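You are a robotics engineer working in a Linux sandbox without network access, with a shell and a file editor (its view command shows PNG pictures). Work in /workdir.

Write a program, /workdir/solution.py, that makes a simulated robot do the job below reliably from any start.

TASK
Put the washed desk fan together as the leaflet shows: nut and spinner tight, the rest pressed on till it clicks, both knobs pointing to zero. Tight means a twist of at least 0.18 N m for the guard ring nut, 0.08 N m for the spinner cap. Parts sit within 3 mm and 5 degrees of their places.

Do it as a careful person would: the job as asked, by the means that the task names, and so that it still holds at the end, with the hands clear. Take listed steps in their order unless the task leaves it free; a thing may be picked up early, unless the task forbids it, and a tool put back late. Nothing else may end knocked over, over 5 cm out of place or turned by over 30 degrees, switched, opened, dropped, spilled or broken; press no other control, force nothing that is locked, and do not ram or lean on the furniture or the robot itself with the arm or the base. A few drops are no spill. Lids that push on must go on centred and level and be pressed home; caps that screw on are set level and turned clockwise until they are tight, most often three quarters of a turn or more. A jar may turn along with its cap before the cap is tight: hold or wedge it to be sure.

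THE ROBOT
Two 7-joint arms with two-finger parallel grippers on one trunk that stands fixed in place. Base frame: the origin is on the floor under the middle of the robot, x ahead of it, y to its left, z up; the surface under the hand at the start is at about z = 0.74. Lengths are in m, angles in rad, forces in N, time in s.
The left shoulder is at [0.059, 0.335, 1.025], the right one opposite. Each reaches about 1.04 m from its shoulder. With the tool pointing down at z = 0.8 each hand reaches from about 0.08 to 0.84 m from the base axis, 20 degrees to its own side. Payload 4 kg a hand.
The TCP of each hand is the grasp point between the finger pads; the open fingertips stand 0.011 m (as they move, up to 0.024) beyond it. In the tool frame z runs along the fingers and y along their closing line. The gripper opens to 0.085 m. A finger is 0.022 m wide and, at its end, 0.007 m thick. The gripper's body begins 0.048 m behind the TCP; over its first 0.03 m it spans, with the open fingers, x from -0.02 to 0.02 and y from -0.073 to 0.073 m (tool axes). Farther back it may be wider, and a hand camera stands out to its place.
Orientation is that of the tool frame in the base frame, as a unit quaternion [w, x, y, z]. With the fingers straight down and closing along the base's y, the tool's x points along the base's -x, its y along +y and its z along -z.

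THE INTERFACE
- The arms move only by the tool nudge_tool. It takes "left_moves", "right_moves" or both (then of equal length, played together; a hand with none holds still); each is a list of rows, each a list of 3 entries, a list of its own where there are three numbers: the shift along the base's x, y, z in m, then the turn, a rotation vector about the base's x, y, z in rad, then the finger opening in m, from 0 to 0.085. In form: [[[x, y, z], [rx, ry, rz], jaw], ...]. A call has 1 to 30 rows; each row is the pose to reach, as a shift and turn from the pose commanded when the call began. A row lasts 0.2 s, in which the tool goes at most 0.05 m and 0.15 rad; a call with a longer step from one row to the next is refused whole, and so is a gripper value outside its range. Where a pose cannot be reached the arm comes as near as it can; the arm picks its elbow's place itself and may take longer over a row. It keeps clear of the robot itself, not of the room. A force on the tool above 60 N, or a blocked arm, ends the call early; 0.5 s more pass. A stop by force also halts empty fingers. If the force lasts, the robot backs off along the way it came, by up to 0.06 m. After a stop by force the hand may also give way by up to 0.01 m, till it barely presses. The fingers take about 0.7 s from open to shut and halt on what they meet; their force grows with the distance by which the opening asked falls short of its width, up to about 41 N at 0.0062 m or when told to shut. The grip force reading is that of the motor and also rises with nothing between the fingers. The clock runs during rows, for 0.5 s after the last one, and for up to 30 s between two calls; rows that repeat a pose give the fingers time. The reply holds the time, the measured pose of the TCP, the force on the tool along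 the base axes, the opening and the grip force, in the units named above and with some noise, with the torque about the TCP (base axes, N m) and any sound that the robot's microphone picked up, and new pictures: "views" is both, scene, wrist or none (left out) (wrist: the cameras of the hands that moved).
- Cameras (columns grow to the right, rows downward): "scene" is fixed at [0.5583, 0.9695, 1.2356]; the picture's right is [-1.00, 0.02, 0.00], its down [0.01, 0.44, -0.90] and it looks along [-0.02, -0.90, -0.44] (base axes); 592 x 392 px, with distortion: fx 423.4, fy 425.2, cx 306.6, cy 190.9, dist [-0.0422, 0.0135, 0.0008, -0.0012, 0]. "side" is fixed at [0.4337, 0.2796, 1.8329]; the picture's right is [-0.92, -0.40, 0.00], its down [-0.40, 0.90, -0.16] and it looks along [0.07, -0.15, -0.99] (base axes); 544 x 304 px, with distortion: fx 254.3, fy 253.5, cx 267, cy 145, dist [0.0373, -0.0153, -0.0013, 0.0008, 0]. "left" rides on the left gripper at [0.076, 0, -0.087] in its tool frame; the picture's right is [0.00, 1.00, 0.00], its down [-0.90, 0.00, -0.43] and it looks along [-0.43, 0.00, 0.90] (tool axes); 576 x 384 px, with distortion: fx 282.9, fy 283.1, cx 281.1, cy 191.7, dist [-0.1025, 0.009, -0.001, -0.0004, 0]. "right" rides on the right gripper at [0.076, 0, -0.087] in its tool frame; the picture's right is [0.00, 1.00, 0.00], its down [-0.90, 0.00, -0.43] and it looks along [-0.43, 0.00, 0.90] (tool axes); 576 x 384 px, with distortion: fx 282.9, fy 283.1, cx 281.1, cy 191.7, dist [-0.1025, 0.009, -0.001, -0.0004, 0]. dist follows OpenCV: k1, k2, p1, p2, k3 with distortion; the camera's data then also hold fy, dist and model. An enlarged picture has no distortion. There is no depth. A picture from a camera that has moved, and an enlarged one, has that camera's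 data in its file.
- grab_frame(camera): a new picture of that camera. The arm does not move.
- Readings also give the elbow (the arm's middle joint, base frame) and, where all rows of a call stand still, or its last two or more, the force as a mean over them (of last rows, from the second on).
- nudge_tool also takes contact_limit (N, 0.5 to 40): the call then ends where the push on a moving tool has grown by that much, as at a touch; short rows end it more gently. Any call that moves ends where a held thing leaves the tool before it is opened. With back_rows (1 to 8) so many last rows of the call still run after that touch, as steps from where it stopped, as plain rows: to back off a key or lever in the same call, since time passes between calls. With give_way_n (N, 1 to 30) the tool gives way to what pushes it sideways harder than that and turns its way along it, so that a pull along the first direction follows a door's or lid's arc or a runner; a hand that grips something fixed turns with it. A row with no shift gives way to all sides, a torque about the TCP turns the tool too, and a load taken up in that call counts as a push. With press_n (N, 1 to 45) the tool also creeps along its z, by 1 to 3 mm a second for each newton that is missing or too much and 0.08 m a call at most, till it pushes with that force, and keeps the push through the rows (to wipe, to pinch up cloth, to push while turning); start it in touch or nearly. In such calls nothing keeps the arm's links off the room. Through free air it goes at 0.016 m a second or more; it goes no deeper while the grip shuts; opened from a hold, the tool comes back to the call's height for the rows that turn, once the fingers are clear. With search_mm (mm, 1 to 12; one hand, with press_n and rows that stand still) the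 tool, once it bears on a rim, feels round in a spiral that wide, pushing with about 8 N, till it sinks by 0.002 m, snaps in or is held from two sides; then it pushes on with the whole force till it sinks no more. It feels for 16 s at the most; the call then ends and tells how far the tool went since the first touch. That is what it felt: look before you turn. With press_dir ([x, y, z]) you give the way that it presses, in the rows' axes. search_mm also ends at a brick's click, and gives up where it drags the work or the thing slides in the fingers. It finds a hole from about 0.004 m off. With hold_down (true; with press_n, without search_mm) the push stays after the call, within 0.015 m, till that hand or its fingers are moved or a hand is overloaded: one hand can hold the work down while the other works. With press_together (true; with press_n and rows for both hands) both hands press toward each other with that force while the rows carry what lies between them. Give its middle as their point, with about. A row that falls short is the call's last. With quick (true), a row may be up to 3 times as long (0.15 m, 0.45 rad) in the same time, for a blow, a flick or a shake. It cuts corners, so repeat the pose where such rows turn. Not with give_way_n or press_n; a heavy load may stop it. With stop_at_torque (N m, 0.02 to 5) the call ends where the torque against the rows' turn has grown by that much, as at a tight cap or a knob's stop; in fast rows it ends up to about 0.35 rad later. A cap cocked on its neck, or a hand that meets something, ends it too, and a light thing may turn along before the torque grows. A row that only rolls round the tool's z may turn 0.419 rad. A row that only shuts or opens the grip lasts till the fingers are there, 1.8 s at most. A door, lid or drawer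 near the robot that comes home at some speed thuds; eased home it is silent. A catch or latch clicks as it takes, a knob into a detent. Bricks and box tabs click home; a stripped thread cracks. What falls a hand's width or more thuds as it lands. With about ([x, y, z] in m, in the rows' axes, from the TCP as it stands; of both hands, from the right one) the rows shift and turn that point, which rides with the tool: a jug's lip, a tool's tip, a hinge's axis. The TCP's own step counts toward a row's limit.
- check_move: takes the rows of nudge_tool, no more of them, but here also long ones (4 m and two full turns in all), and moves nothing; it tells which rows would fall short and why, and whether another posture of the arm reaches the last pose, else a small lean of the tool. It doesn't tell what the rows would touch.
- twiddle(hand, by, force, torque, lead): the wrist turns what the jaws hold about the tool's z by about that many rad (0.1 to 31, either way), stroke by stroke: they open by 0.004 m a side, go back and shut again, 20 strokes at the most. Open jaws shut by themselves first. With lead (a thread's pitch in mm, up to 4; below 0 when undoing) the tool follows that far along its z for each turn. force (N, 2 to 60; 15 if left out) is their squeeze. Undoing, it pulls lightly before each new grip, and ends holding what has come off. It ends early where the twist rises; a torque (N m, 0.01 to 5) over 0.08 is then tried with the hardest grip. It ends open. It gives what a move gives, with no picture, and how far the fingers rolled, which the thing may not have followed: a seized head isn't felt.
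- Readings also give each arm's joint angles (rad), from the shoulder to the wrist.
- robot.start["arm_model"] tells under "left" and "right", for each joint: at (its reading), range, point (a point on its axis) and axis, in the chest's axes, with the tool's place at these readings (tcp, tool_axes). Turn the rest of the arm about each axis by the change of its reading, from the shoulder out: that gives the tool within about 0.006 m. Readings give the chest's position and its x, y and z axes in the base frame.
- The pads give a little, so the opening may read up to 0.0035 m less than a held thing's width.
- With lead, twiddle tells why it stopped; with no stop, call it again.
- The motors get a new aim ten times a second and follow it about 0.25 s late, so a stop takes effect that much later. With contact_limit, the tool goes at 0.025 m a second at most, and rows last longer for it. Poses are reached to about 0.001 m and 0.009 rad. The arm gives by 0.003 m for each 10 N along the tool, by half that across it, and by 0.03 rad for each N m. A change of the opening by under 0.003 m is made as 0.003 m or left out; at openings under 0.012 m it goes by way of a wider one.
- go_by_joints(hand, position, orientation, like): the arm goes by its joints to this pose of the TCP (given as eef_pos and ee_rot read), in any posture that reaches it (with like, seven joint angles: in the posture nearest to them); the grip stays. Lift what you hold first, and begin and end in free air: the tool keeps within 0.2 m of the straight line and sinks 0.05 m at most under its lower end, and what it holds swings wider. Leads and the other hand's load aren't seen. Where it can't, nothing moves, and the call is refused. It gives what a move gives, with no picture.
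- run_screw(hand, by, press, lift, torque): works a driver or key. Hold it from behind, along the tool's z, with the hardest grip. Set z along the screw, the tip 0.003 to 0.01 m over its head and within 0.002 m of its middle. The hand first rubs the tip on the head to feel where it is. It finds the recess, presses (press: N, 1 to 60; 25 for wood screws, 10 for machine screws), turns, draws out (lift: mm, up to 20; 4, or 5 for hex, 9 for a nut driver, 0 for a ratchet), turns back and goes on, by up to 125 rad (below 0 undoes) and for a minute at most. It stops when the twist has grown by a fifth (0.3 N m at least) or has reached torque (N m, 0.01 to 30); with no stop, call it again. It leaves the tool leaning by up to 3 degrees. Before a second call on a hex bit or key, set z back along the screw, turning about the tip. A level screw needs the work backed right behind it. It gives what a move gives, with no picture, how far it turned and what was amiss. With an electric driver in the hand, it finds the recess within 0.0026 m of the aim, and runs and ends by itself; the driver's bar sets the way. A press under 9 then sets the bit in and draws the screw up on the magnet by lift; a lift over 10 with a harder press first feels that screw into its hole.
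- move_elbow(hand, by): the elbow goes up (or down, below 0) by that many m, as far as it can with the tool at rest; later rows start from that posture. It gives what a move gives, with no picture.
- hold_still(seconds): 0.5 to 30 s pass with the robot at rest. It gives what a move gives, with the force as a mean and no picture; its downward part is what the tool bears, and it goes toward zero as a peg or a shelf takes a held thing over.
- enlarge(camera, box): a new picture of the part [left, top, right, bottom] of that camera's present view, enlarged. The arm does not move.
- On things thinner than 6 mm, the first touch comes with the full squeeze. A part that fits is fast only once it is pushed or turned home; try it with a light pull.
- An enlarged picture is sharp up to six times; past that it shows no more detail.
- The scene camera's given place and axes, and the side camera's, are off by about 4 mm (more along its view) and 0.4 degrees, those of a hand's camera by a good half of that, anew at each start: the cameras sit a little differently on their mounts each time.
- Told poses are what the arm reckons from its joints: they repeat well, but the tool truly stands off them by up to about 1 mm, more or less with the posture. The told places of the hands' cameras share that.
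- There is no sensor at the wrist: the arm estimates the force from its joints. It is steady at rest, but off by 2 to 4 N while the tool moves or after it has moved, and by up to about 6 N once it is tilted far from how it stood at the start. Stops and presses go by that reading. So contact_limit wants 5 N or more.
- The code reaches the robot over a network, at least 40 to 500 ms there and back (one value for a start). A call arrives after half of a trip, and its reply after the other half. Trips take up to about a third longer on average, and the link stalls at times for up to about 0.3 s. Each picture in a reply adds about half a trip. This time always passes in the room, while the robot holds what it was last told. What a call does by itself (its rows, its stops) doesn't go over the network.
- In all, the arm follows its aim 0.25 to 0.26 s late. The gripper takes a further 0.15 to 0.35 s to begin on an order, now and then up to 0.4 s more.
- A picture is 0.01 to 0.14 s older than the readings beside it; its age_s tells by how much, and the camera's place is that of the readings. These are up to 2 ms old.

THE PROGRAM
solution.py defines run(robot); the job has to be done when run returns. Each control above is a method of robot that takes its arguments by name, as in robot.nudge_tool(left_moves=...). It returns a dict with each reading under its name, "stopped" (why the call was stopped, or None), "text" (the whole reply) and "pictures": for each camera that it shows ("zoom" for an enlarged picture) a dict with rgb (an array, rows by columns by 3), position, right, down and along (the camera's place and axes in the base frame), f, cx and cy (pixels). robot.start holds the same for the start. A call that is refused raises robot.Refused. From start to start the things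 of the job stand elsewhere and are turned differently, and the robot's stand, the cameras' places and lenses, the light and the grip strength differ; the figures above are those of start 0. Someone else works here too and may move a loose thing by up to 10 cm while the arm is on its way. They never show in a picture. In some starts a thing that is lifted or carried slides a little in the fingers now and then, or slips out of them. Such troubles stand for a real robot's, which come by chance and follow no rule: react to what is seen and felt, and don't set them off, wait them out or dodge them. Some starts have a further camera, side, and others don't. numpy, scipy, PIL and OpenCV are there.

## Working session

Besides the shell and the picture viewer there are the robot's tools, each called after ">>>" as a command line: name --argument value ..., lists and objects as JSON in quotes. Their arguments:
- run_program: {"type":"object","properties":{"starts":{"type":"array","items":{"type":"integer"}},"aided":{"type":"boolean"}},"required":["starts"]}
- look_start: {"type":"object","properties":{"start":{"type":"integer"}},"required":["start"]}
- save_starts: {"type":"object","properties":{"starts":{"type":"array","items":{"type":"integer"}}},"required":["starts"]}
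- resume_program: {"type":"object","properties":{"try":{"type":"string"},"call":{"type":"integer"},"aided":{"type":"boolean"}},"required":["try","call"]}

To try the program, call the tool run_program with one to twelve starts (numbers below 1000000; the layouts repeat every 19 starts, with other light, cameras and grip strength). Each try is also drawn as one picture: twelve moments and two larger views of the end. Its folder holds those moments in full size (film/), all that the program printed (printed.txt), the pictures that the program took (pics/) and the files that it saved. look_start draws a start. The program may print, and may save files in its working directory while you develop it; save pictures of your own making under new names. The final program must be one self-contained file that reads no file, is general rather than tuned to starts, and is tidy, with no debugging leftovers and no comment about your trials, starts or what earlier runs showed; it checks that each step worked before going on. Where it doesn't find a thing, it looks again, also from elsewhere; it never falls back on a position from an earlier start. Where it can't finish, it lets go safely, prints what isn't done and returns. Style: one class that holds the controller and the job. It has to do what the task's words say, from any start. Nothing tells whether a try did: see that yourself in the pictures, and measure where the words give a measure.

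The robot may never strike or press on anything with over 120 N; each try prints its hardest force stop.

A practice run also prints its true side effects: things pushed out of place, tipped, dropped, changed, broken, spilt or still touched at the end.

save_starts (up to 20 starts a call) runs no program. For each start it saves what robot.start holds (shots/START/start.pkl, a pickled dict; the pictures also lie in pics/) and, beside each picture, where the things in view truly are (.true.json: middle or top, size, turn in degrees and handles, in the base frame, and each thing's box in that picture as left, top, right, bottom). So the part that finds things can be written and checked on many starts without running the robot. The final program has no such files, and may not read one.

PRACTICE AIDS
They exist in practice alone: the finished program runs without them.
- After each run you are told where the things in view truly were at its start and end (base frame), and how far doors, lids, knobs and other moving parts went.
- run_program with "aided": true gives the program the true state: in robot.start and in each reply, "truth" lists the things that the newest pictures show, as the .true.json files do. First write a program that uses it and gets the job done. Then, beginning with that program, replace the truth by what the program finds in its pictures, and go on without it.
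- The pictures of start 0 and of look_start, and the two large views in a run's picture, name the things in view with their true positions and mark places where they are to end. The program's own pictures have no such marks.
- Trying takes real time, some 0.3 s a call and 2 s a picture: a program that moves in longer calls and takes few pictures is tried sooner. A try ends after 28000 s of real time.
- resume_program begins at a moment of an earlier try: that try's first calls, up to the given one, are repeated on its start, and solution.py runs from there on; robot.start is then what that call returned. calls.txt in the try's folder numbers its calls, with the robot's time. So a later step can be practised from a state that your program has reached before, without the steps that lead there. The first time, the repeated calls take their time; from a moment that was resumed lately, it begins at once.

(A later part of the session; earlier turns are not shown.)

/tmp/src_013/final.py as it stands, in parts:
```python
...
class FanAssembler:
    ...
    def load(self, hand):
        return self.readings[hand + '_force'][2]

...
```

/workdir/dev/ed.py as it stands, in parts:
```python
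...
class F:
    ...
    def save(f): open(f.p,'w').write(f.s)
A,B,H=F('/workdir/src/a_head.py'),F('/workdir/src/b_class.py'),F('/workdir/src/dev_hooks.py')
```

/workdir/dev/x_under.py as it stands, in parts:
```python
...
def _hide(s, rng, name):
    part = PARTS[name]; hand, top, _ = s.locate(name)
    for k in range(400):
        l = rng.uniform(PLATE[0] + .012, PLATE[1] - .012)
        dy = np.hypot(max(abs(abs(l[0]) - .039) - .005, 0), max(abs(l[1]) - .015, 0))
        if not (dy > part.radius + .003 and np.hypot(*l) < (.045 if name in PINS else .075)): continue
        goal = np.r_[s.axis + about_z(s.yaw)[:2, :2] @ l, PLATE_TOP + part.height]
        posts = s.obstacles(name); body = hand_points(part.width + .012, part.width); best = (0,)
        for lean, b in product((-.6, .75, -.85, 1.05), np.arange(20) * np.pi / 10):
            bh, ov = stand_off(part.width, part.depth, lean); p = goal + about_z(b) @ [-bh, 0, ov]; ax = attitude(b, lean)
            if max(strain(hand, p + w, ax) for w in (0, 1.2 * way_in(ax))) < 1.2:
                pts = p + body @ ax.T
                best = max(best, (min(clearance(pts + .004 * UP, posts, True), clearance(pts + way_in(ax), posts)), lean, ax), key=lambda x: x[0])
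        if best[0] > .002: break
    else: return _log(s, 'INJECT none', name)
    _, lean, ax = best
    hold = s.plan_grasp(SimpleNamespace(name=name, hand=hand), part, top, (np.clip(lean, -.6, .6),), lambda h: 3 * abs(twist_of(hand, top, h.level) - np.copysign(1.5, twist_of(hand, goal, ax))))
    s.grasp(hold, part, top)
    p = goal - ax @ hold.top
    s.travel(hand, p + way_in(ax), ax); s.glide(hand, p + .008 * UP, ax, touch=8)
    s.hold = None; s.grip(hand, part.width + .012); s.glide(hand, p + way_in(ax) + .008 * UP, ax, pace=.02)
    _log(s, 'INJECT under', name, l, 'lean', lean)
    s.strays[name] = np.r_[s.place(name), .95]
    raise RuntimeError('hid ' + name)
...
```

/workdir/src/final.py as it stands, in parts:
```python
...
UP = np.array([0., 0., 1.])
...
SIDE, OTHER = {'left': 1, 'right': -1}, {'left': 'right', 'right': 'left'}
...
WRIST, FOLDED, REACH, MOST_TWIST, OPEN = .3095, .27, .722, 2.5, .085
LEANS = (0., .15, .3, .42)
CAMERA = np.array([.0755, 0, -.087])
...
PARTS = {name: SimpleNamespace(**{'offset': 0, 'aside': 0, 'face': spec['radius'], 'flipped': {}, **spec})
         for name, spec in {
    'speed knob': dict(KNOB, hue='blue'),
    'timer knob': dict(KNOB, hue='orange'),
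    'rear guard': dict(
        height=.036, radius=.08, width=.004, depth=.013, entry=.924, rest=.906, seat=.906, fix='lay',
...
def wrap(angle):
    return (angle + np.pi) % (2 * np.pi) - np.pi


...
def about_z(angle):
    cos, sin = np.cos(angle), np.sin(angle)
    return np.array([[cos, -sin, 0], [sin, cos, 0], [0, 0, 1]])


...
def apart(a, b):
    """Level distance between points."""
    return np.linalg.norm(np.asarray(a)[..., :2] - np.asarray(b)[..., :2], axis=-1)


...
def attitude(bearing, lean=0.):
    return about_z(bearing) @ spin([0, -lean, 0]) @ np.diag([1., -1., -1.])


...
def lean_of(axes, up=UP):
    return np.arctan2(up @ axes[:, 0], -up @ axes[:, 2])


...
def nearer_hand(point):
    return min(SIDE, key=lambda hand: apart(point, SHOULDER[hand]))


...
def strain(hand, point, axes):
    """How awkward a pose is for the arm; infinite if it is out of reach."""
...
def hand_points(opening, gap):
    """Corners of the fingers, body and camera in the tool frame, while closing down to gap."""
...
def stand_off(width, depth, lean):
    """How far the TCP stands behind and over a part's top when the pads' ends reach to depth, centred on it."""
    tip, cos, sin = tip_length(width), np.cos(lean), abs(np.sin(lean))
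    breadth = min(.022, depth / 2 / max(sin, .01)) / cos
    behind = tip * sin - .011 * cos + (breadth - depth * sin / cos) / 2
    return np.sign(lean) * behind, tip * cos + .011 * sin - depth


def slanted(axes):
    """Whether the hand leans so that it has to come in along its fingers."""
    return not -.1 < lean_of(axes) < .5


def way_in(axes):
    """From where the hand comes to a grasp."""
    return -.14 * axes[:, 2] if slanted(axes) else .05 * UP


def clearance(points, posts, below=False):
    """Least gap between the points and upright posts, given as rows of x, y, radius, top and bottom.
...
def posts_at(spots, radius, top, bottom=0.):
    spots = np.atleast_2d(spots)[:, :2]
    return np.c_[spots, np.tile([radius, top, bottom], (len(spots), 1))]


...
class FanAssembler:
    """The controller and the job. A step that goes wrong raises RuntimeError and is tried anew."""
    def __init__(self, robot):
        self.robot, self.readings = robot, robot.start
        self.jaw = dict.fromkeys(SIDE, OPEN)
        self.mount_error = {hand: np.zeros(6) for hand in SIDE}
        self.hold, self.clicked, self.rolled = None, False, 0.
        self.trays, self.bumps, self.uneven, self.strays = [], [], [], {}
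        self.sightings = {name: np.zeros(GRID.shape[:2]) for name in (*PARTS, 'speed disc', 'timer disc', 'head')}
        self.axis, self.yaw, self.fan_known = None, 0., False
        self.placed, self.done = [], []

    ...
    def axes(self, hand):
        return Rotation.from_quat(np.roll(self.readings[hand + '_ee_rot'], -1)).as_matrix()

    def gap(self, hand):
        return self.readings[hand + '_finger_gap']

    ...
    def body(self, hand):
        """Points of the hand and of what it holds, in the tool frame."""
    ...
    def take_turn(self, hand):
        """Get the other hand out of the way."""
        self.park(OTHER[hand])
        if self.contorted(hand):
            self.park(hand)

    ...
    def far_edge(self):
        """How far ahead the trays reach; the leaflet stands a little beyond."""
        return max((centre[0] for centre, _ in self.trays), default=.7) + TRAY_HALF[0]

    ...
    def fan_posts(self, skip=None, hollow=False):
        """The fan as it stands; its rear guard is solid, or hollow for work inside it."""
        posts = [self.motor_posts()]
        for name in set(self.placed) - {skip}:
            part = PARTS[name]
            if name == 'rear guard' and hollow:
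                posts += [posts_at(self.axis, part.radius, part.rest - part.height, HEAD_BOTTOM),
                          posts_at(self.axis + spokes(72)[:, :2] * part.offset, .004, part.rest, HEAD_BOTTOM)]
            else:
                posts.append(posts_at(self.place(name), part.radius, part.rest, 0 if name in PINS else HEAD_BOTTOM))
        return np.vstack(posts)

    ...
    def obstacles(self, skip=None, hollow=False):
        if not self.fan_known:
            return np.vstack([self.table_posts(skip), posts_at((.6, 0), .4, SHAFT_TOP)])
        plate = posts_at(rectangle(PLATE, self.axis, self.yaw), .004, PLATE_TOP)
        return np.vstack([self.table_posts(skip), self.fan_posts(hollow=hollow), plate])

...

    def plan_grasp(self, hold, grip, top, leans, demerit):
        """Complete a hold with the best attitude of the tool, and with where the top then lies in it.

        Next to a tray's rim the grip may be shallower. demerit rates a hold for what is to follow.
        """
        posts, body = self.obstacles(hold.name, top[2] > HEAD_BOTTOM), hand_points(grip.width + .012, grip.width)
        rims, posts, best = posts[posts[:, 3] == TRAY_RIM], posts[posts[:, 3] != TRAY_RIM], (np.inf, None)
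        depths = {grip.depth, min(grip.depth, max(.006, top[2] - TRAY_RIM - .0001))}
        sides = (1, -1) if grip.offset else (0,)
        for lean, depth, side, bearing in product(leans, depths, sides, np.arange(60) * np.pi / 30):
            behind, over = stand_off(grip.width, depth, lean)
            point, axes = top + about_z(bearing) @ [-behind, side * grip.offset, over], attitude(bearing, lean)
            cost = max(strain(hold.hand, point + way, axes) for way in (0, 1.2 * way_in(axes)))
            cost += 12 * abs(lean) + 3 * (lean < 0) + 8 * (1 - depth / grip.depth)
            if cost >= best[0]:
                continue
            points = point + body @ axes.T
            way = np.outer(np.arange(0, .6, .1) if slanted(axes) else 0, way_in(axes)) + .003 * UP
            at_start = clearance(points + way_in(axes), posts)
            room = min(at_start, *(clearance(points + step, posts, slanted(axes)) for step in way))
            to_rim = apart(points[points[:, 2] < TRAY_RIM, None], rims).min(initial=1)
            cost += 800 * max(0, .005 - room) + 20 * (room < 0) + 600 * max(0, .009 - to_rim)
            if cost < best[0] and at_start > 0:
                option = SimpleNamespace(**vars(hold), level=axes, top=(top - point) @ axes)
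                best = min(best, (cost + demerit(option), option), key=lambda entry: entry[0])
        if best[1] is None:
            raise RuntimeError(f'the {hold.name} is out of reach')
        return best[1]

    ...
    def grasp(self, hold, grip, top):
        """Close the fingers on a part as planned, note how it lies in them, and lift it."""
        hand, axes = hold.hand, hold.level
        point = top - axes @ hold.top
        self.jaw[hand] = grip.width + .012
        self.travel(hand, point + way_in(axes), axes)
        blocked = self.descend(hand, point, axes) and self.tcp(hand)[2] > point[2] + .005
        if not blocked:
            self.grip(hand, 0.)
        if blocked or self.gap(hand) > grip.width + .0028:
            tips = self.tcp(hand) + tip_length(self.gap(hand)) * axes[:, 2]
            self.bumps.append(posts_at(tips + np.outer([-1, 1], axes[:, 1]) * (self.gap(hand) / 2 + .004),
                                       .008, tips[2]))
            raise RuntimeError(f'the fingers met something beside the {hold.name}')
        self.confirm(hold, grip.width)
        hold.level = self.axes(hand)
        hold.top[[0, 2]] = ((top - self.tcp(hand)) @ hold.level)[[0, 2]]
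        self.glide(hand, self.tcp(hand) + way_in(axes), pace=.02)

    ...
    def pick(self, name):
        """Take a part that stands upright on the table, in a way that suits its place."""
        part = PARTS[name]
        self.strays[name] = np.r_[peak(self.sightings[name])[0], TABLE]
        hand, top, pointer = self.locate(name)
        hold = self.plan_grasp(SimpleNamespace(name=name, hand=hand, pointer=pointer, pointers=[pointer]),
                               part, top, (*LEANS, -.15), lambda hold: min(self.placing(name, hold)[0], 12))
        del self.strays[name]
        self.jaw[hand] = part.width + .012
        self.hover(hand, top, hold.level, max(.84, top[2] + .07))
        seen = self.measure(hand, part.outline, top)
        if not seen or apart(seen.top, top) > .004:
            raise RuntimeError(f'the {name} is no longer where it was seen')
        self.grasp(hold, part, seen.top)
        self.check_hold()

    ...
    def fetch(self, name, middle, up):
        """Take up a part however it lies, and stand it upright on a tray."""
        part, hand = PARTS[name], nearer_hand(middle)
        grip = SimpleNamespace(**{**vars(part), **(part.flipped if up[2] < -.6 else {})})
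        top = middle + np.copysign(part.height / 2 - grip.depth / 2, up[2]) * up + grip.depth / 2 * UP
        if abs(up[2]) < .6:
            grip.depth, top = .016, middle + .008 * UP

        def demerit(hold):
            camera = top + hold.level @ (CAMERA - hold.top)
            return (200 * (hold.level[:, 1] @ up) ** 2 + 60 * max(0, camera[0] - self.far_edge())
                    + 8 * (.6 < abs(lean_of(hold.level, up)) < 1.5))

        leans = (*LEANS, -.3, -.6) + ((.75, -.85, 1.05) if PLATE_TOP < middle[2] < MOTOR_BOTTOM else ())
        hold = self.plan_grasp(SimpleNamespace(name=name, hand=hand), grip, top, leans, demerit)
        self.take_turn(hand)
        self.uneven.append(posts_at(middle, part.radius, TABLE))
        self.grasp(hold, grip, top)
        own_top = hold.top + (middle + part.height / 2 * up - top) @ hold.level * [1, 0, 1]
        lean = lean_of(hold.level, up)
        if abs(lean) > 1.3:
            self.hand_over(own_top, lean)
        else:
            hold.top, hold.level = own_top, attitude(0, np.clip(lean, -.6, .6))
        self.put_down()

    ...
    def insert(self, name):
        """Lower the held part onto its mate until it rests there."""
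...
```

>>> run_program --starts '[91,96,97,100]' --aided true

```text
start 91: the program ran to its end; ended at 564 s after 260 calls; force stops 0; side effects: none; picture: runs/040_start91/film.png
truly, at the start (base frame, m): desk fan base middle [0.711, 0.096, 0.835], turned 170.0 degrees; rear fan guard middle [0.689, 0.393, 0.762], turned -180.0 degrees; fan rotor middle [0.551, -0.124, 0.758], turned -163.0 degrees; speed knob middle [0.557, 0.46, 0.752], turned -102.0 degrees; timer knob middle [0.654, 0.253, 0.752], turned 154.0 degrees; guard ring nut middle [0.531, 0.362, 0.751], turned 26.0 degrees; spinner cap middle [0.516, -0.24, 0.752], turned -93.0 degrees; front fan guard middle [0.688, -0.209, 0.771], turned -93.0 degrees; hub cover middle [0.512, 0.289, 0.753], turned -90.0 degrees; fan drying tray middle [0.629, -0.175, 0.745], turned -93.0 degrees; fan drying tray middle [0.626, 0.359, 0.745], turned -90.0 degrees
truly, at the end (base frame, m): desk fan base middle [0.628, 0.073, 0.835], turned 170.0 degrees; rear fan guard middle [0.689, 0.393, 0.762], turned -180.0 degrees; fan rotor middle [0.551, -0.124, 0.758], turned -163.0 degrees; speed knob middle [0.599, 0.003, 0.778], turned -151.0 degrees; timer knob middle [0.654, 0.253, 0.752], turned 154.0 degrees; guard ring nut middle [0.531, 0.362, 0.751], turned 26.0 degrees; spinner cap middle [0.516, -0.24, 0.752], turned -93.0 degrees; front fan guard middle [0.688, -0.209, 0.771], turned -93.0 degrees; hub cover middle [0.512, 0.289, 0.753], turned -90.0 degrees; fan drying tray middle [0.626, 0.359, 0.745], turned -90.0 degrees; green toddler t-shirt middle [0.65, 0.669, 0.762], its own corners (two of the hem, then the upper outer ends) [[0.695, 0.613, 0.756], [0.664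, 0.616, 0.741], [0.679, 0.673, 0.741], [0.546, 0.616, 0.741]], the middle of its top edge [0.634, 0.704, 0.744], 23% lying open
Trouble: the left hand was stopped: stopped in row 6 (left hand): the held thing left the tool; the
Trouble: hid speed knob
Trouble: the fingers met something beside the speed knob
Trouble: the fingers met something beside the speed knob
Trouble: the fingers met something beside the speed knob
Giving up: too much.
Not done: speed knob, timer knob, rear guard, ring nut, rotor, spinner, front guard, hub cover.

start 96: the program ran to its end; ended at 2523 s after 1078 calls; force stops 0; side effects: none; picture: runs/040_start96/film.png
truly, at the start (base frame, m): desk fan base middle [0.543, 0.161, 0.835], turned -168.0 degrees; rear fan guard middle [0.585, 0.463, 0.762], turned 180.0 degrees; fan rotor middle [0.443, -0.09, 0.758], turned -156.0 degrees; speed knob middle [0.467, 0.539, 0.752], turned -16.0 degrees; timer knob middle [0.425, 0.357, 0.752], turned -171.0 degrees; guard ring nut middle [0.553, 0.333, 0.751], turned -89.0 degrees; spinner cap middle [0.417, -0.229, 0.752], turned 51.0 degrees; front fan guard middle [0.589, -0.157, 0.771], turned -86.0 degrees; hub cover middle [0.389, 0.515, 0.753], turned 94.0 degrees; fan drying tray middle [0.522, 0.43, 0.745], turned -90.0 degrees; fan drying tray middle [0.526, -0.131, 0.745], turned -86.0 degrees; green toddler t-shirt middle [0.55, 0.719, 0.762], its own corners (two of the hem, then the upper outer ends) [[0.596, 0.663, 0.756], [0.564, 0.666, 0.741], [0.579, 0.723, 0.741], [0.446, 0.666, 0.741]], the middle of its top edge [0.534, 0.754, 0.744], 23% lying open
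truly, at the end (base frame, m): desk fan base middle [0.542, 0.165, 0.835], turned -166.0 degrees; rear fan guard middle [0.548, 0.136, 0.888], turned 139.0 degrees; fan rotor middle [0.549, 0.136, 0.907], turned -139.0 degrees; speed knob middle [0.565, 0.237, 0.779], turned -166.0 degrees; timer knob middle [0.488, 0.218, 0.779], turned -166.0 degrees; guard ring nut middle [0.549, 0.136, 0.886], turned -121.0 degrees; spinner cap middle [0.549, 0.136, 0.931], turned 156.0 degrees; front fan guard middle [0.548, 0.136, 0.928], turned -55.0 degrees; hub cover middle [0.548, 0.136, 0.957], turned 58.0 degrees; fan drying tray middle [0.522, 0.43, 0.745], turned -90.0 degrees; green toddler t-shirt middle [0.55, 0.719, 0.762], its own corners (two of the hem, then the upper outer ends) [[0.596, 0.663, 0.756], [0.564, 0.666, 0.741], [0.579, 0.723, 0.741], [0.446, 0.666, 0.741]], the middle of its top edge [0.534, 0.754, 0.744], 23% lying open
Trouble: hid speed knob
Trouble: hid timer knob
Trouble: hid ring nut
Trouble: hid spinner
Trouble: hid hub cover
The fan is assembled.

start 97: the program ran to its end; ended at 526 s after 246 calls; force stops 0; side effects: none; picture: runs/040_start97/film.png
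truly, at the start (base frame, m): desk fan base middle [0.725, 0.142, 0.835], turned -111.0 degrees; rear fan guard middle [0.735, 0.466, 0.762], turned -178.0 degrees; fan rotor middle [0.583, -0.118, 0.758], turned -160.0 degrees; speed knob middle [0.608, 0.498, 0.752], turned -80.0 degrees; timer knob middle [0.614, 0.35, 0.752], turned -11.0 degrees; guard ring nut middle [0.75, 0.332, 0.751], turned -60.0 degrees; spinner cap middle [0.552, -0.27, 0.752], turned 116.0 degrees; front fan guard middle [0.724, -0.198, 0.771], turned -90.0 degrees; hub cover middle [0.539, 0.321, 0.753], turned 97.0 degrees; fan drying tray middle [0.663, -0.167, 0.745], turned -90.0 degrees; fan drying tray middle [0.673, 0.431, 0.745], turned -88.0 degrees
truly, at the end (base frame, m): desk fan base middle [0.62, 0.078, 0.835], turned -112.0 degrees; rear fan guard middle [0.735, 0.466, 0.762], turned -178.0 degrees; fan rotor middle [0.583, -0.118, 0.758], turned -160.0 degrees; speed knob middle [0.629, 0.096, 0.778], turned -163.0 degrees; timer knob middle [0.614, 0.35, 0.752], turned -11.0 degrees; guard ring nut middle [0.75, 0.332, 0.751], turned -60.0 degrees; spinner cap middle [0.552, -0.27, 0.752], turned 116.0 degrees; front fan guard middle [0.724, -0.198, 0.771], turned -90.0 degrees; hub cover middle [0.539, 0.321, 0.753], turned 97.0 degrees; fan drying tray middle [0.673, 0.431, 0.745], turned -88.0 degrees
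Trouble: hid speed knob
Trouble: the fingers met something beside the speed knob
Trouble: the fingers met something beside the speed knob
Trouble: the fingers met something beside the speed knob
Giving up: too much.
Not done: speed knob, timer knob, rear guard, ring nut, rotor, spinner, front guard, hub cover.

start 100: the program ran to its end; ended at 1028 s after 446 calls; force stops 0; side effects: none; picture: runs/040_start100/film.png
truly, at the start (base frame, m): desk fan base middle [0.588, -0.043, 0.835], turned -84.0 degrees; rear fan guard middle [0.635, 0.313, 0.762], turned 180.0 degrees; fan rotor middle [0.496, -0.23, 0.758], turned -160.0 degrees; speed knob middle [0.503, 0.375, 0.752], turned -111.0 degrees; timer knob middle [0.671, 0.09, 0.748], turned 91.0 degrees; guard ring nut middle [0.554, 0.187, 0.751], turned -137.0 degrees; spinner cap middle [0.443, -0.389, 0.752], turned -174.0 degrees; front fan guard middle [0.638, -0.308, 0.771], turned -90.0 degrees; hub cover middle [0.457, 0.21, 0.753], turned -90.0 degrees; fan drying tray middle [0.572, 0.28, 0.745], turned -90.0 degrees; fan drying tray middle [0.577, -0.277, 0.745], turned -90.0 degrees
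truly, at the end (base frame, m): desk fan base middle [0.588, -0.043, 0.835], turned -84.0 degrees; rear fan guard middle [0.635, 0.313, 0.762], turned 180.0 degrees; fan rotor middle [0.496, -0.23, 0.758], turned -160.0 degrees; speed knob middle [0.601, -0.044, 0.778], turned 179.0 degrees; timer knob middle [0.671, 0.09, 0.748], turned 91.0 degrees; guard ring nut middle [0.554, 0.187, 0.751], turned -137.0 degrees; spinner cap middle [0.443, -0.389, 0.752], turned -174.0 degrees; front fan guard middle [0.638, -0.308, 0.771], turned -90.0 degrees; hub cover middle [0.457, 0.21, 0.753], turned -90.0 degrees; green toddler t-shirt middle [0.6, 0.569, 0.762], its own corners (two of the hem, then the upper outer ends) [[0.645, 0.513, 0.756], [0.614, 0.516, 0.741], [0.628, 0.573, 0.741], [0.496, 0.516, 0.741]], the middle of its top edge [0.584, 0.604, 0.744], 23% lying open; fan drying tray middle [0.572, 0.28, 0.745], turned -90.0 degrees; fan drying tray middle [0.577, -0.277, 0.745], turned -90.0 degrees
Trouble: hid speed knob
Trouble: the fingers did not close on the speed knob
Trouble: the fingers did not close on the speed knob
Trouble: the speed knob is nowhere to be seen
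Giving up: too much.
Not done: speed knob, timer knob, rear guard, ring nut, rotor, spinner, front guard, hub cover.
```

```bash
cd /workdir && for r in 040_start91 040_start97 040_start100; do echo == $r; grep -nE 'INJECT|FOUND|plan lean|!!|STOP|  axis' runs/$r/log.txt | sed -E 's/([0-9]\.[0-9]{3})[0-9]+/\1/g; s/  +/ /g' | cut -c1-260 | tail -22; done
```

```text
== 040_start91
26: 56.8 #28 axis [0.703 0.065] yaw 169.8
80: 136.7 #79 axis [0.705 0.064] yaw 169.6
93: 159.8 #91 . left [0.637 0.053 0.903] F [0.8, 1.3, 1.1] Tz -0.12 gap 0.0 q [-0.5 1.3 0.5 0.9 -0.4] STOP stopped in row 6 (left hand): the held thing left the tool; the commanded pose is now the measured one
94: 159.8 #91 !! shift_base RuntimeError('the left hand was stopped: stopped in row 6 (left hand): the held thing left the tool; the commanded pose is now the measured one')
107: 176.6 #102 axis [0.703 0.062] yaw 169.3
133: 220.9 #126 axis [0.623 0.041] yaw 169.7
140: 229.3 #132 plan lean -0.60 twist -1.62 top [0.001 0. 0.014]
153: 264.6 #144 INJECT under speed knob [0.015 0.041] lean -0.6
180: 335.6 #174 FOUND speed knob [0.599 0.002 0.779] tilt 1 r 0.046 TRUE [0.599, 0.003, 0.778] 0
183: 335.6 #174 plan lean 0.30 twist 1.59 top [ 0.001 -0. 0.014]
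188: 353.4 #179 . left [ 0.597 -0.003 0.824] F [1.0, 0.2, 1.2] Tz -0.02 gap 0.04 q [ 0.5 1. -0.1 1.2 -1.6] {'contact_limit': 10} STOP stopped in row 2 (left hand): the force on the tool changed by as much as was asked; the commanded pose now lies on the row's 
189: 353.4 #179 !! fetch RuntimeError('the fingers met something beside the speed knob')
214: 417.6 #207 FOUND speed knob [0.599 0.002 0.778] tilt 1 r 0.046 TRUE [0.599, 0.003, 0.778] 0
217: 417.6 #207 plan lean 0.30 twist 1.70 top [ 0.001 -0. 0.014]
222: 436.2 #212 . left [ 0.597 -0.003 0.824] F [0.5, -0.4, 1.1] Tz 0.02 gap 0.040 q [ 0.7 1. -0.3 1.3 -1.6] {'contact_limit': 10} STOP stopped in row 2 (left hand): the force on the tool changed by as much as was asked; the commanded pose now lies on the row's
223: 436.2 #212 !! fetch RuntimeError('the fingers met something beside the speed knob')
256: 526.0 #248 FOUND speed knob [0.598 0.003 0.778 ] tilt 1 r 0.046 TRUE [0.599, 0.003, 0.778] 0
259: 526.0 #248 plan lean 0.30 twist 1.38 top [ 0.001 -0. 0.014]
266: 551.3 #255 . left [ 0.594 -0.001 0.824] F [-0.6, 0.5, 5.2] Tz 0.02 gap 0.039 q [ 0.7 1.1 -0.3 1.1 -1.3] {'contact_limit': 10} STOP stopped in row 2 (left hand): the force on the tool changed by as much as was asked; the commanded pose now lies on the row'
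267: 551.3 #255 !! fetch RuntimeError('the fingers met something beside the speed knob')
== 040_start97
25: 53.0 #27 axis [0.75 0.132] yaw -110.9
79: 130.0 #78 axis [0.753 0.130] yaw -110.9
103: 166.8 #100 axis [0.647 0.067] yaw -111.1
110: 174.9 #106 plan lean 0.60 twist 1.27 top [-0.001 -0. 0.014]
123: 208.4 #118 INJECT under speed knob [-0.017 -0.035] lean 1.05
159: 302.2 #157 FOUND speed knob [0.627 0.097 0.779] tilt 2 r 0.035 TRUE [0.627, 0.098, 0.778] 0
162: 302.2 #157 plan lean -0.30 twist 1.54 top [-0.001 0. 0.014]
168: 324.6 #163 . left [0.641 0.125 0.887] F [0.2, -1.4, 1.8] Tz -0.12 gap 0.04 q [ 0.8 1. -0.9 1.5 -0.9] {'contact_limit': 10} STOP stopped in row 2 (left hand): the force on the tool changed by as much as was asked; the commanded pose now lies on the row's l
169: 324.6 #163 !! fetch RuntimeError('the fingers met something beside the speed knob')
200: 401.0 #197 FOUND speed knob [0.627 0.097 0.779] tilt 2 r 0.035 TRUE [0.627, 0.098, 0.778] 0
203: 401.0 #197 plan lean -0.30 twist 1.54 top [-0.001 0. 0.014]
209: 422.7 #203 . left [0.640 0.126 0.877] F [-0.6, 0.3, 1.6] Tz -0.01 gap 0.039 q [ 0.6 1. -0.8 1.4 -1. ] {'contact_limit': 10} STOP stopped in row 3 (left hand): the force on the tool changed by as much as was asked; the commanded pose now lies on the row's 
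210: 422.7 #203 !! fetch RuntimeError('the fingers met something beside the speed knob')
241: 498.2 #237 FOUND speed knob [0.628 0.096 0.78 ] tilt 2 r 0.034 TRUE [0.628, 0.097, 0.778] 0
244: 498.2 #237 plan lean -0.30 twist 1.54 top [-0.001 0. 0.014]
248: 515.7 #241 . left [0.641 0.124 0.877] F [-0.3, 1.1, 0.8] Tz 0.06 gap 0.039 q [ 0.5 1. -0.7 1.4 -1. ] {'contact_limit': 10} STOP stopped in row 3 (left hand): the force on the tool changed by as much as was asked; the commanded pose now lies on the row's l
249: 515.7 #241 !! fetch RuntimeError('the fingers met something beside the speed knob')
== 040_start100
28: 58.7 #30 axis [ 0.619 -0.041] yaw -83.7
82: 136.0 #81 axis [ 0.619 -0.039] yaw -83.6
90: 143.8 #87 plan lean 0.60 twist 1.47 top [-0.001 -0. 0.014]
103: 177.6 #99 INJECT under speed knob [ 0.003 -0.028] lean 1.05
178: 384.8 #187 FOUND speed knob [ 0.507 -0.130 0.788] tilt 75 r 0.143 TRUE [0.601, -0.044, 0.778] 0
181: 384.8 #187 plan lean 0.30 twist -1.99 top [ 0.002 -0. 0.011]
191: 409.7 #196 !! fetch RuntimeError('the fingers did not close on the speed knob')
268: 624.0 #286 FOUND speed knob [ 0.507 -0.130 0.788 ] tilt 76 r 0.144 TRUE [0.601, -0.044, 0.778] 0
271: 624.0 #286 plan lean 0.30 twist -1.88 top [0.002 0. 0.011]
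281: 647.5 #295 !! fetch RuntimeError('the fingers did not close on the speed knob')
407:1013.8 #442 !! recover RuntimeError('the speed knob is nowhere to be seen')
```

```bash
cd /workdir && cat dev/plan_test.py | head -40; cat > /tmp/t.py <<'E'
import sys, pickle, numpy as np
sys.path.insert(0,'/workdir/src'); sys.path.insert(0,'/workdir')
from final import *
np.set_printoptions(precision=4, suppress=True, linewidth=200)
for run, mid in (('040_start91',[.599,.003,.7785]),('040_start97',[.627,.098,.7785]),('040_start100',[.601,-.044,.7785])):
    R=[r for r in pickle.load(open(f'/workdir/runs/{run}/rec.pkl','rb')) if r['who']=='stray'][0]
    s=FanAssembler(SimpleNamespace(start={})); s.axis,s.yaw,s.trays,s.fan_known=R['axis'],R['yaw'],R['trays'],True
    part=PARTS['speed knob']; top=np.array(mid)+.0085*UP
    print(run,'local',(top[:2]-s.axis)@about_z(s.yaw)[:2,:2])
    posts=s.obstacles('speed knob'); body=hand_points(part.width+.012,part.width)
    for hand in SIDE:
      for lean in (0,.15,.3,.42,-.3,-.6,.75,-.85,1.05):
        best=None
        for b in np.arange(60)*np.pi/30:
            bh,ov=stand_off(part.width,part.depth,lean); p=top+about_z(b)@[-bh,0,ov]; ax=attitude(b,lean)
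            c=max(strain(hand,p+w,ax) for w in (0,1.2*way_in(ax)))
            if c==np.inf: continue
            pts=p+body@ax.T
            way=np.outer(np.arange(0,.6,.1) if slanted(ax) else 0,way_in(ax))+.003*UP
            a=clearance(pts+way_in(ax),posts)
            room=min(a,*(clearance(pts+st,posts,slanted(ax)) for st in way))
            if best is None or room>best[0]: best=(room,a,c,wrap(b-s.yaw))
        print('  ',hand,lean,np.array(best) if best else None)
E
python3 /tmp/t.py
```

```text
import sys,json,glob,time; sys.path[:0]=['src']
from final import *
np.set_printoptions(precision=3,suppress=True,linewidth=200)
NAMES={'rear guard':'rear fan guard','ring nut':'guard ring nut','rotor':'fan rotor','spinner':'spinner cap','front guard':'front fan guard'}
def truth(k):
    T={}
    for f in glob.glob('shots/%d/pics/*.true.json'%k):
        t=json.load(open(f))
        for x in (t['things'] if isinstance(t,dict) else t): T[x['name']+('' if 'tray' not in x['name'] else 'LR'[x['centre'][1]<.05])]=x
    return T
class R: start={'left_eef_pos':[.4,.4,1.1],'right_eef_pos':[.4,-.4,1.1]}
class Stop(Exception): pass
for k in range(19):
    T=truth(k); s=FanAssembler(R); b=T['desk fan base']; s.yaw=np.radians(b['yaw']); s.axis=np.array(b['centre'][:2])+about_z(s.yaw)[:2,1]*.03
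    s.trays=[(np.array(T[n]['centre'][:2]),np.radians(T[n]['yaw']+90)) for n in T if 'tray' in n]
    for n in PARTS: s.sightings[n][:]=np.exp(-apart(GRID,T[NAMES.get(n,n)]['centre'])*100)
    a0=s.axis.copy()
    def tt(h):
        f=sys._getframe(1).f_locals; s.axis=f['goal']; raise Stop
    s.take_turn=tt
    try: s.shift_base()
    except Stop: pass
    out='%2d shift %s d %.3f %.3f |'%(k,s.axis-a0,*[apart(s.axis,x) for x in SHOULDER.values()]); t0=time.time()
    for n,p in PARTS.items():
        t=T[NAMES.get(n,n)]; top=np.r_[t['centre'][:2],t['foot_top_z'][1]]; h=nearer_hand(top)
        pass
        hold,axes=s.plan_grasp(n,h,top,np.radians(t['yaw']+90)); c,ax=s.placing(n,hold); pt=top-axes@hold.top
        room=clearance(pt+hand_points(p.width+.012,p.width)@axes.T,s.obstacles(n)); tips=pt[2]-tip_length(p.width)*axes[2,2]*-1-.011*axes[2,0]
        out+=' %s%s l%.0f%s r%.0f t%.1f>%s'%(n[:2],h[0].upper(),axes[2,0]*10,'s' if tips>top[2]-p.height+p.tips+.001 else '',room*1e3,twist_of(h,pt,axes),'%.1f'%twist_of(h,s.place(n),ax) if c<99 else 'INF')
        s.placed.append(n)
        if p.fix!='lay':
            hh,aa=s.over(n); out+='(%s%.0f)'%(hh[0],aa[2,0]*10)
        out+=' |'
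    print(out,'%.0fs'%(time.time()-t0))
040_start91 local [0.0168 0.0425]
   left 0 [-0.003  -0.003   0.5464 -1.7044]
   left 0.15 [-0.0026 -0.0026  0.5611 -1.7044]
   left 0.3 [ 0.0023  0.0023  0.4807 -1.9138]
   left 0.42 [-0.002  -0.001   0.449  -2.0186]
   left -0.3 [0.0072 0.0442 0.7779 1.3325]
   left -0.6 [0.0041 0.0758 1.0856 1.2278]
   left 0.75 [ 0.0031  0.0918  0.7352 -2.0186]
   left -0.85 [0.0033 0.0964 0.9414 1.123 ]
   left 1.05 [ 0.0034  0.0737  0.4905 -2.1233]
   right 0 [-0.003  -0.003   0.211  -1.7044]
   right 0.15 [-0.0026 -0.0026  0.2118 -1.7044]
   right 0.3 [ 0.0023  0.0023  0.1495 -1.9138]
   right 0.42 [-0.002  -0.001   0.1177 -2.0186]
   right -0.3 [0.0063 0.0442 2.6258 1.4372]
   right -0.6 [0.0061 0.0738 2.6226 1.4372]
   right 0.75 [ 0.0083  0.0902  0.255  -1.7044]
   right -0.85 [0.0087 0.0964 2.2629 1.5419]
   right 1.05 [ 0.009   0.0814  0.2697 -1.7044]
040_start97 local [-0.0209 -0.0295]
   left 0 [-0.0091 -0.0091  2.4476 -2.3537]
   left 0.15 [-0.0088 -0.0088  0.1354  1.1021]
   left 0.3 [-0.0083 -0.0083  0.1361  1.1021]
   left 0.42 [-0.0108 -0.0108  0.136   1.1021]
   left -0.3 [-0.0121  0.0377  1.7291 -2.5631]
   left -0.6 [-0.0104  0.0543  2.4211 -2.3537]
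   left 0.75 [-0.0005  0.0741  1.0382  1.6257]
   left -0.85 [-0.0079  0.0658  2.6136 -0.8876]
   left 1.05 [0.0008 0.0737 2.2039 1.9398]
   right 0 None
   right 0.15 [-0.0088 -0.0088  1.3366  1.1021]
   right 0.3 [-0.0083 -0.0083  1.3083  1.1021]
   right 0.42 [-0.0108 -0.0108  1.3174  1.1021]
   right -0.3 [-0.0036  0.041   1.3881 -1.8301]
   right -0.6 [-0.0021  0.0578  1.7697 -1.5159]
   right 0.75 [-0.0005  0.0741  0.3353  1.6257]
   right -0.85 [ 0.      0.0842  1.7583 -1.5159]
   right 1.05 [0.002  0.0737 0.3148 1.7304]
040_start100 local [ 0.002  -0.0186]
   left 0 [-0.0183 -0.0183  0.2443  1.6688]
   left 0.15 [-0.0186 -0.0186  0.2452  1.6688]
   left 0.3 [-0.0186 -0.0186  0.2463  1.6688]
   left 0.42 [-0.0196 -0.0196  0.2462  1.6688]
   left -0.3 [-0.0101  0.0364  2.2576 -1.4728]
   left -0.6 [-0.0055  0.0492  2.2541 -1.4728]
   left 0.75 [-0.0062  0.063   0.1448  1.2499]
   left -0.85 [-0.0026  0.0754  2.2431 -1.4728]
   left 1.05 [-0.0006  0.0737  0.1933  1.3546]
   right 0 [-0.0183 -0.0183  0.0831  1.6688]
   right 0.15 [-0.0186 -0.0186  0.0834  1.6688]
   right 0.3 [-0.0186 -0.0186  0.0839  1.6688]
   right 0.42 [-0.0196 -0.0196  0.0838  1.6688]
   right -0.3 [-0.0134  0.0332  2.65   -1.8917]
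   right -0.6 [-0.0096  0.0466  2.6467 -1.8917]
   right 0.75 [-0.0062  0.063   0.2542  1.2499]
   right -0.85 [-0.004   0.073   2.6362 -1.8917]
   right 1.05 [-0.0006  0.0737  0.2314  1.3546]
```

```bash
cd /workdir && ls runs/040_start91/pics | tail -30; ls runs/040_start91/film
```

```text
230_zoom.json
230_zoom.png
233_zoom.json
233_zoom.png
235_zoom.json
235_zoom.png
242_zoom.json
242_zoom.png
244_zoom.json
244_zoom.png
248_zoom.json
248_zoom.png
263_left.json
263_left.png
265_left.json
265_left.png
268_left.json
268_left.png
275_zoom.json
275_zoom.png
278_zoom.json
278_zoom.png
281_zoom.json
281_zoom.png
287_zoom.json
287_zoom.png
290_zoom.json
290_zoom.png
293_zoom.json
293_zoom.png
00_0s.png
01_24s.png
02_57s.png
03_79s.png
04_104s.png
05_131s.png
06_175s.png
07_219s.png
08_279s.png
09_353s.png
10_467s.png
11_564s.png
```

```bash
cd /workdir && python3 -c "
from PIL import Image
a=Image.open('runs/040_start91/film/09_353s.png'); print(a.size)
ims=[a]+[Image.open('runs/040_start91/pics/%d_zoom.png'%k) for k in (287,290,293)]
W=Image.new('RGB',(1200,800))
for i,m in enumerate(ims): W.paste(m.convert('RGB').resize((600,400)),((i%2)*600,(i//2)*400))
W.save('/tmp/m.png')"; sed -n 183,192p runs/040_start91/log.txt | cut -c1-200
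```

```text
(640, 400)
 335.6 #174   plan lean 0.30 twist 1.59 top [ 0.0019 -0.      0.0145]
 341.9 #175       . left [ 0.5681 -0.0164  0.9743] F [0.6, 0.7, -0.8] Tz -0.01 gap 0.0405 q [-0.5  0.8  0.3  1.6  1.9]   
 346.9 #176       . left [ 0.5898 -0.0049  0.9738] F [1.1, 1.1, 0.9] Tz -0.05 gap 0.0405 q [ 0.3  1.1  0.   1.2 -0.9]   
 349.2 #177       . left [ 0.596  -0.0021  0.9734] F [0.5, 1.3, -0.2] Tz 0.08 gap 0.04 q [ 0.5  0.8 -0.1  1.5 -1.6]   
 351.1 #178       . left [ 0.5962 -0.0026  0.8507] F [-0.3, 1.0, 0.6] Tz -0.06 gap 0.04 q [ 0.5  1.  -0.1  1.2 -1.6]   
 353.4 #179       . left [ 0.5973 -0.0031  0.8248] F [1.0, 0.2, 1.2] Tz -0.02 gap 0.04 q [ 0.5  1.  -0.1  1.2 -1.6] {'contact_limit': 10}  STOP stopped in row 2 (left hand): the force on the tool chan
 353.4 #179 !! fetch RuntimeError('the fingers met something beside the speed knob')
 353.4 #179 > recover
 354.7 #180       . left [ 0.5965 -0.0034  0.825 ] F [1.6, 0.6, -0.8] Tz 0.04 gap 0.0519 q [ 0.5  1.  -0.1  1.2 -1.6]   
 356.5 #181       . left [ 0.5812 -0.0276  0.9196] F [-0.1, 0.5, -0.5] Tz -0.08 gap 0.0519 q [ 0.5  0.9 -0.1  1.4 -1.7]   
```

View /tmp/m.png

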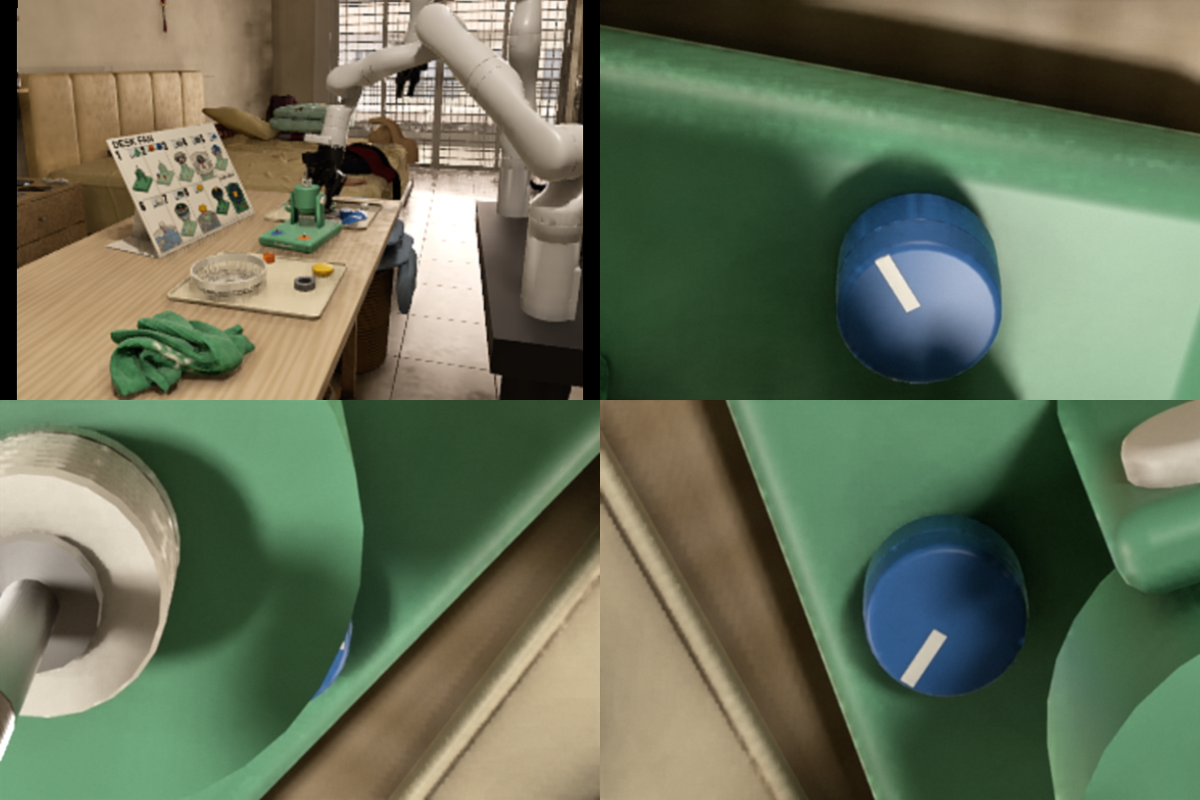

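```bash
cd /workdir && cat dev/ed.py && cp src/b_class.py dev/b_class_v3pre.py && python3 - <<'E'
p='/workdir/src/b_class.py'; t=open(p).read()
def rep(a,b):
    global t
    assert t.count(a)==1,(t.count(a),a); t=t.replace(a,b)
rep("self.trays, self.bumps, self.uneven, self.strays = [], [], [], {}","self.trays, self.bumps, self.barred, self.uneven, self.strays = [], [], [], [], {}")
rep('''    def plan_grasp(self, hold, grip, top, leans, demerit):
        """Complete a hold with the best attitude of the tool, and with where the top then lies in it.
''','''    def plan_grasp(self, hold, grip, top, hands, leans, demerit):
        """Complete a hold with the best hand and attitude, and with where the top then lies in the tool.
''')
rep("for lean, depth, side, bearing in product(leans, depths, sides, np.arange(60) * np.pi / 30):","for hand, lean, depth, side, bearing in product(hands, leans, depths, sides, np.arange(60) * np.pi / 30):")
rep("cost = max(strain(hold.hand, point + way, axes) for way in (0, 1.2 * way_in(axes)))","cost = max(strain(hand, point + way, axes) for way in (0, 1.2 * way_in(axes)))")
rep('''8 * (1 - depth / grip.depth)
''','''8 * (1 - depth / grip.depth)
            cost += 15 * sum(apart(top, spot) < .01 and np.linalg.norm(axes - way) < .5 for spot, way in self.barred)
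''')
rep("cost += 800 * max(0, .005 - room) + 20 * (room < 0) + 600 * max(0, .009 - to_rim)","cost += 800 * max(0, .005 - room) + (10 - 3000 * room) * (room < 0) + 600 * max(0, .009 - to_rim)")
rep("option = SimpleNamespace(**vars(hold), level=axes,","option = SimpleNamespace(**vars(hold), hand=hand, level=axes,")
rep('''            self.bumps.append(posts_at(tips + np.outer([-1, 1], axes[:, 1]) * (self.gap(hand) / 2 + .004),
                                       .008, tips[2]))
''','''            if tips[2] > top[2] + .008:
                self.barred.append((top, axes))
            else:
                self.bumps.append(posts_at(tips + np.outer([-1, 1], axes[:, 1]) * (self.gap(hand) / 2 + .004),
                                           .008, tips[2]))
''')
rep('''        hold = self.plan_grasp(SimpleNamespace(name=name, hand=hand, pointer=pointer, pointers=[pointer]),
                               part, top, (*LEANS, -.15), lambda''','''        hold = self.plan_grasp(SimpleNamespace(name=name, pointer=pointer, pointers=[pointer]), part, top,
                               [hand], (*LEANS, -.15), lambda''')
rep('''        part, hand = PARTS[name], nearer_hand(middle)
        grip =''','''        part = PARTS[name]
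        grip =''')
rep('''            camera = top + hold.level @ (CAMERA - hold.top)
            return (200 * (hold.level[:, 1] @ up) ** 2 + 60 * max(0, camera[0] - self.far_edge())
                    + 8 * (.6 < abs(lean_of(hold.level, up)) < 1.5))
''','''            ahead = top[0] + max(hold.level[0] @ (point - hold.top) for point in (CAMERA, -WRIST * UP))
            return (200 * (hold.level[:, 1] @ up) ** 2 + 60 * max(0, ahead - self.far_edge())
                    + 8 * (.65 < abs(lean_of(hold.level, up)) < 1.5) + 6 * (hold.hand != nearer_hand(middle)))
''')
rep('''        hold = self.plan_grasp(SimpleNamespace(name=name, hand=hand), grip, top, leans, demerit)
        self.take_turn(hand)
''','''        hold = self.plan_grasp(SimpleNamespace(name=name), grip, top, SIDE, leans, demerit)
        self.take_turn(hold.hand)
''')
open(p,'w').write(t)
p='/workdir/dev/x_under.py'; t=open(p).read()
rep("SimpleNamespace(name=name, hand=hand), part, top, (np","SimpleNamespace(name=name), part, top, [hand], (np")
rep("if not (dy > part.radius + .003 and np.hypot(*l) <","if not (dy > part.radius + .003 and .036 < np.hypot(*l) <")
open(p,'w').write(t)
E
./build.sh x dev/x_under.py; awk 'length>120' src/final.py
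```

```text
import re
class F:
    def __init__(f,p): f.p=p; f.s=open(p).read()
    def rep(f,a,b,cnt=1):
        assert f.s.count(a)==cnt,(a,f.s.count(a)); f.s=f.s.replace(a,b); f.save()
    def span(f,name):
        m=re.search(r'    def %s\(self.*?(?=\n    def |\n    # |\n\ndef )'%name,f.s,re.S) or re.search(r'^def %s\(.*?(?=\n\n\S|\Z)'%name,f.s,re.S|re.M)
        assert m,name; return m
    def method(f,name,new):
        m=f.span(name); f.s=f.s[:m.start()]+new.strip('\n')+'\n'+f.s[m.end():]; f.save()
    def drop(f,name):
        m=f.span(name); f.s=f.s[:m.start()]+f.s[m.end():].lstrip('\n'); f.save()
    def save(f): open(f.p,'w').write(f.s)
A,B,H=F('/workdir/src/a_head.py'),F('/workdir/src/b_class.py'),F('/workdir/src/dev_hooks.py')
1640 solution.py
```

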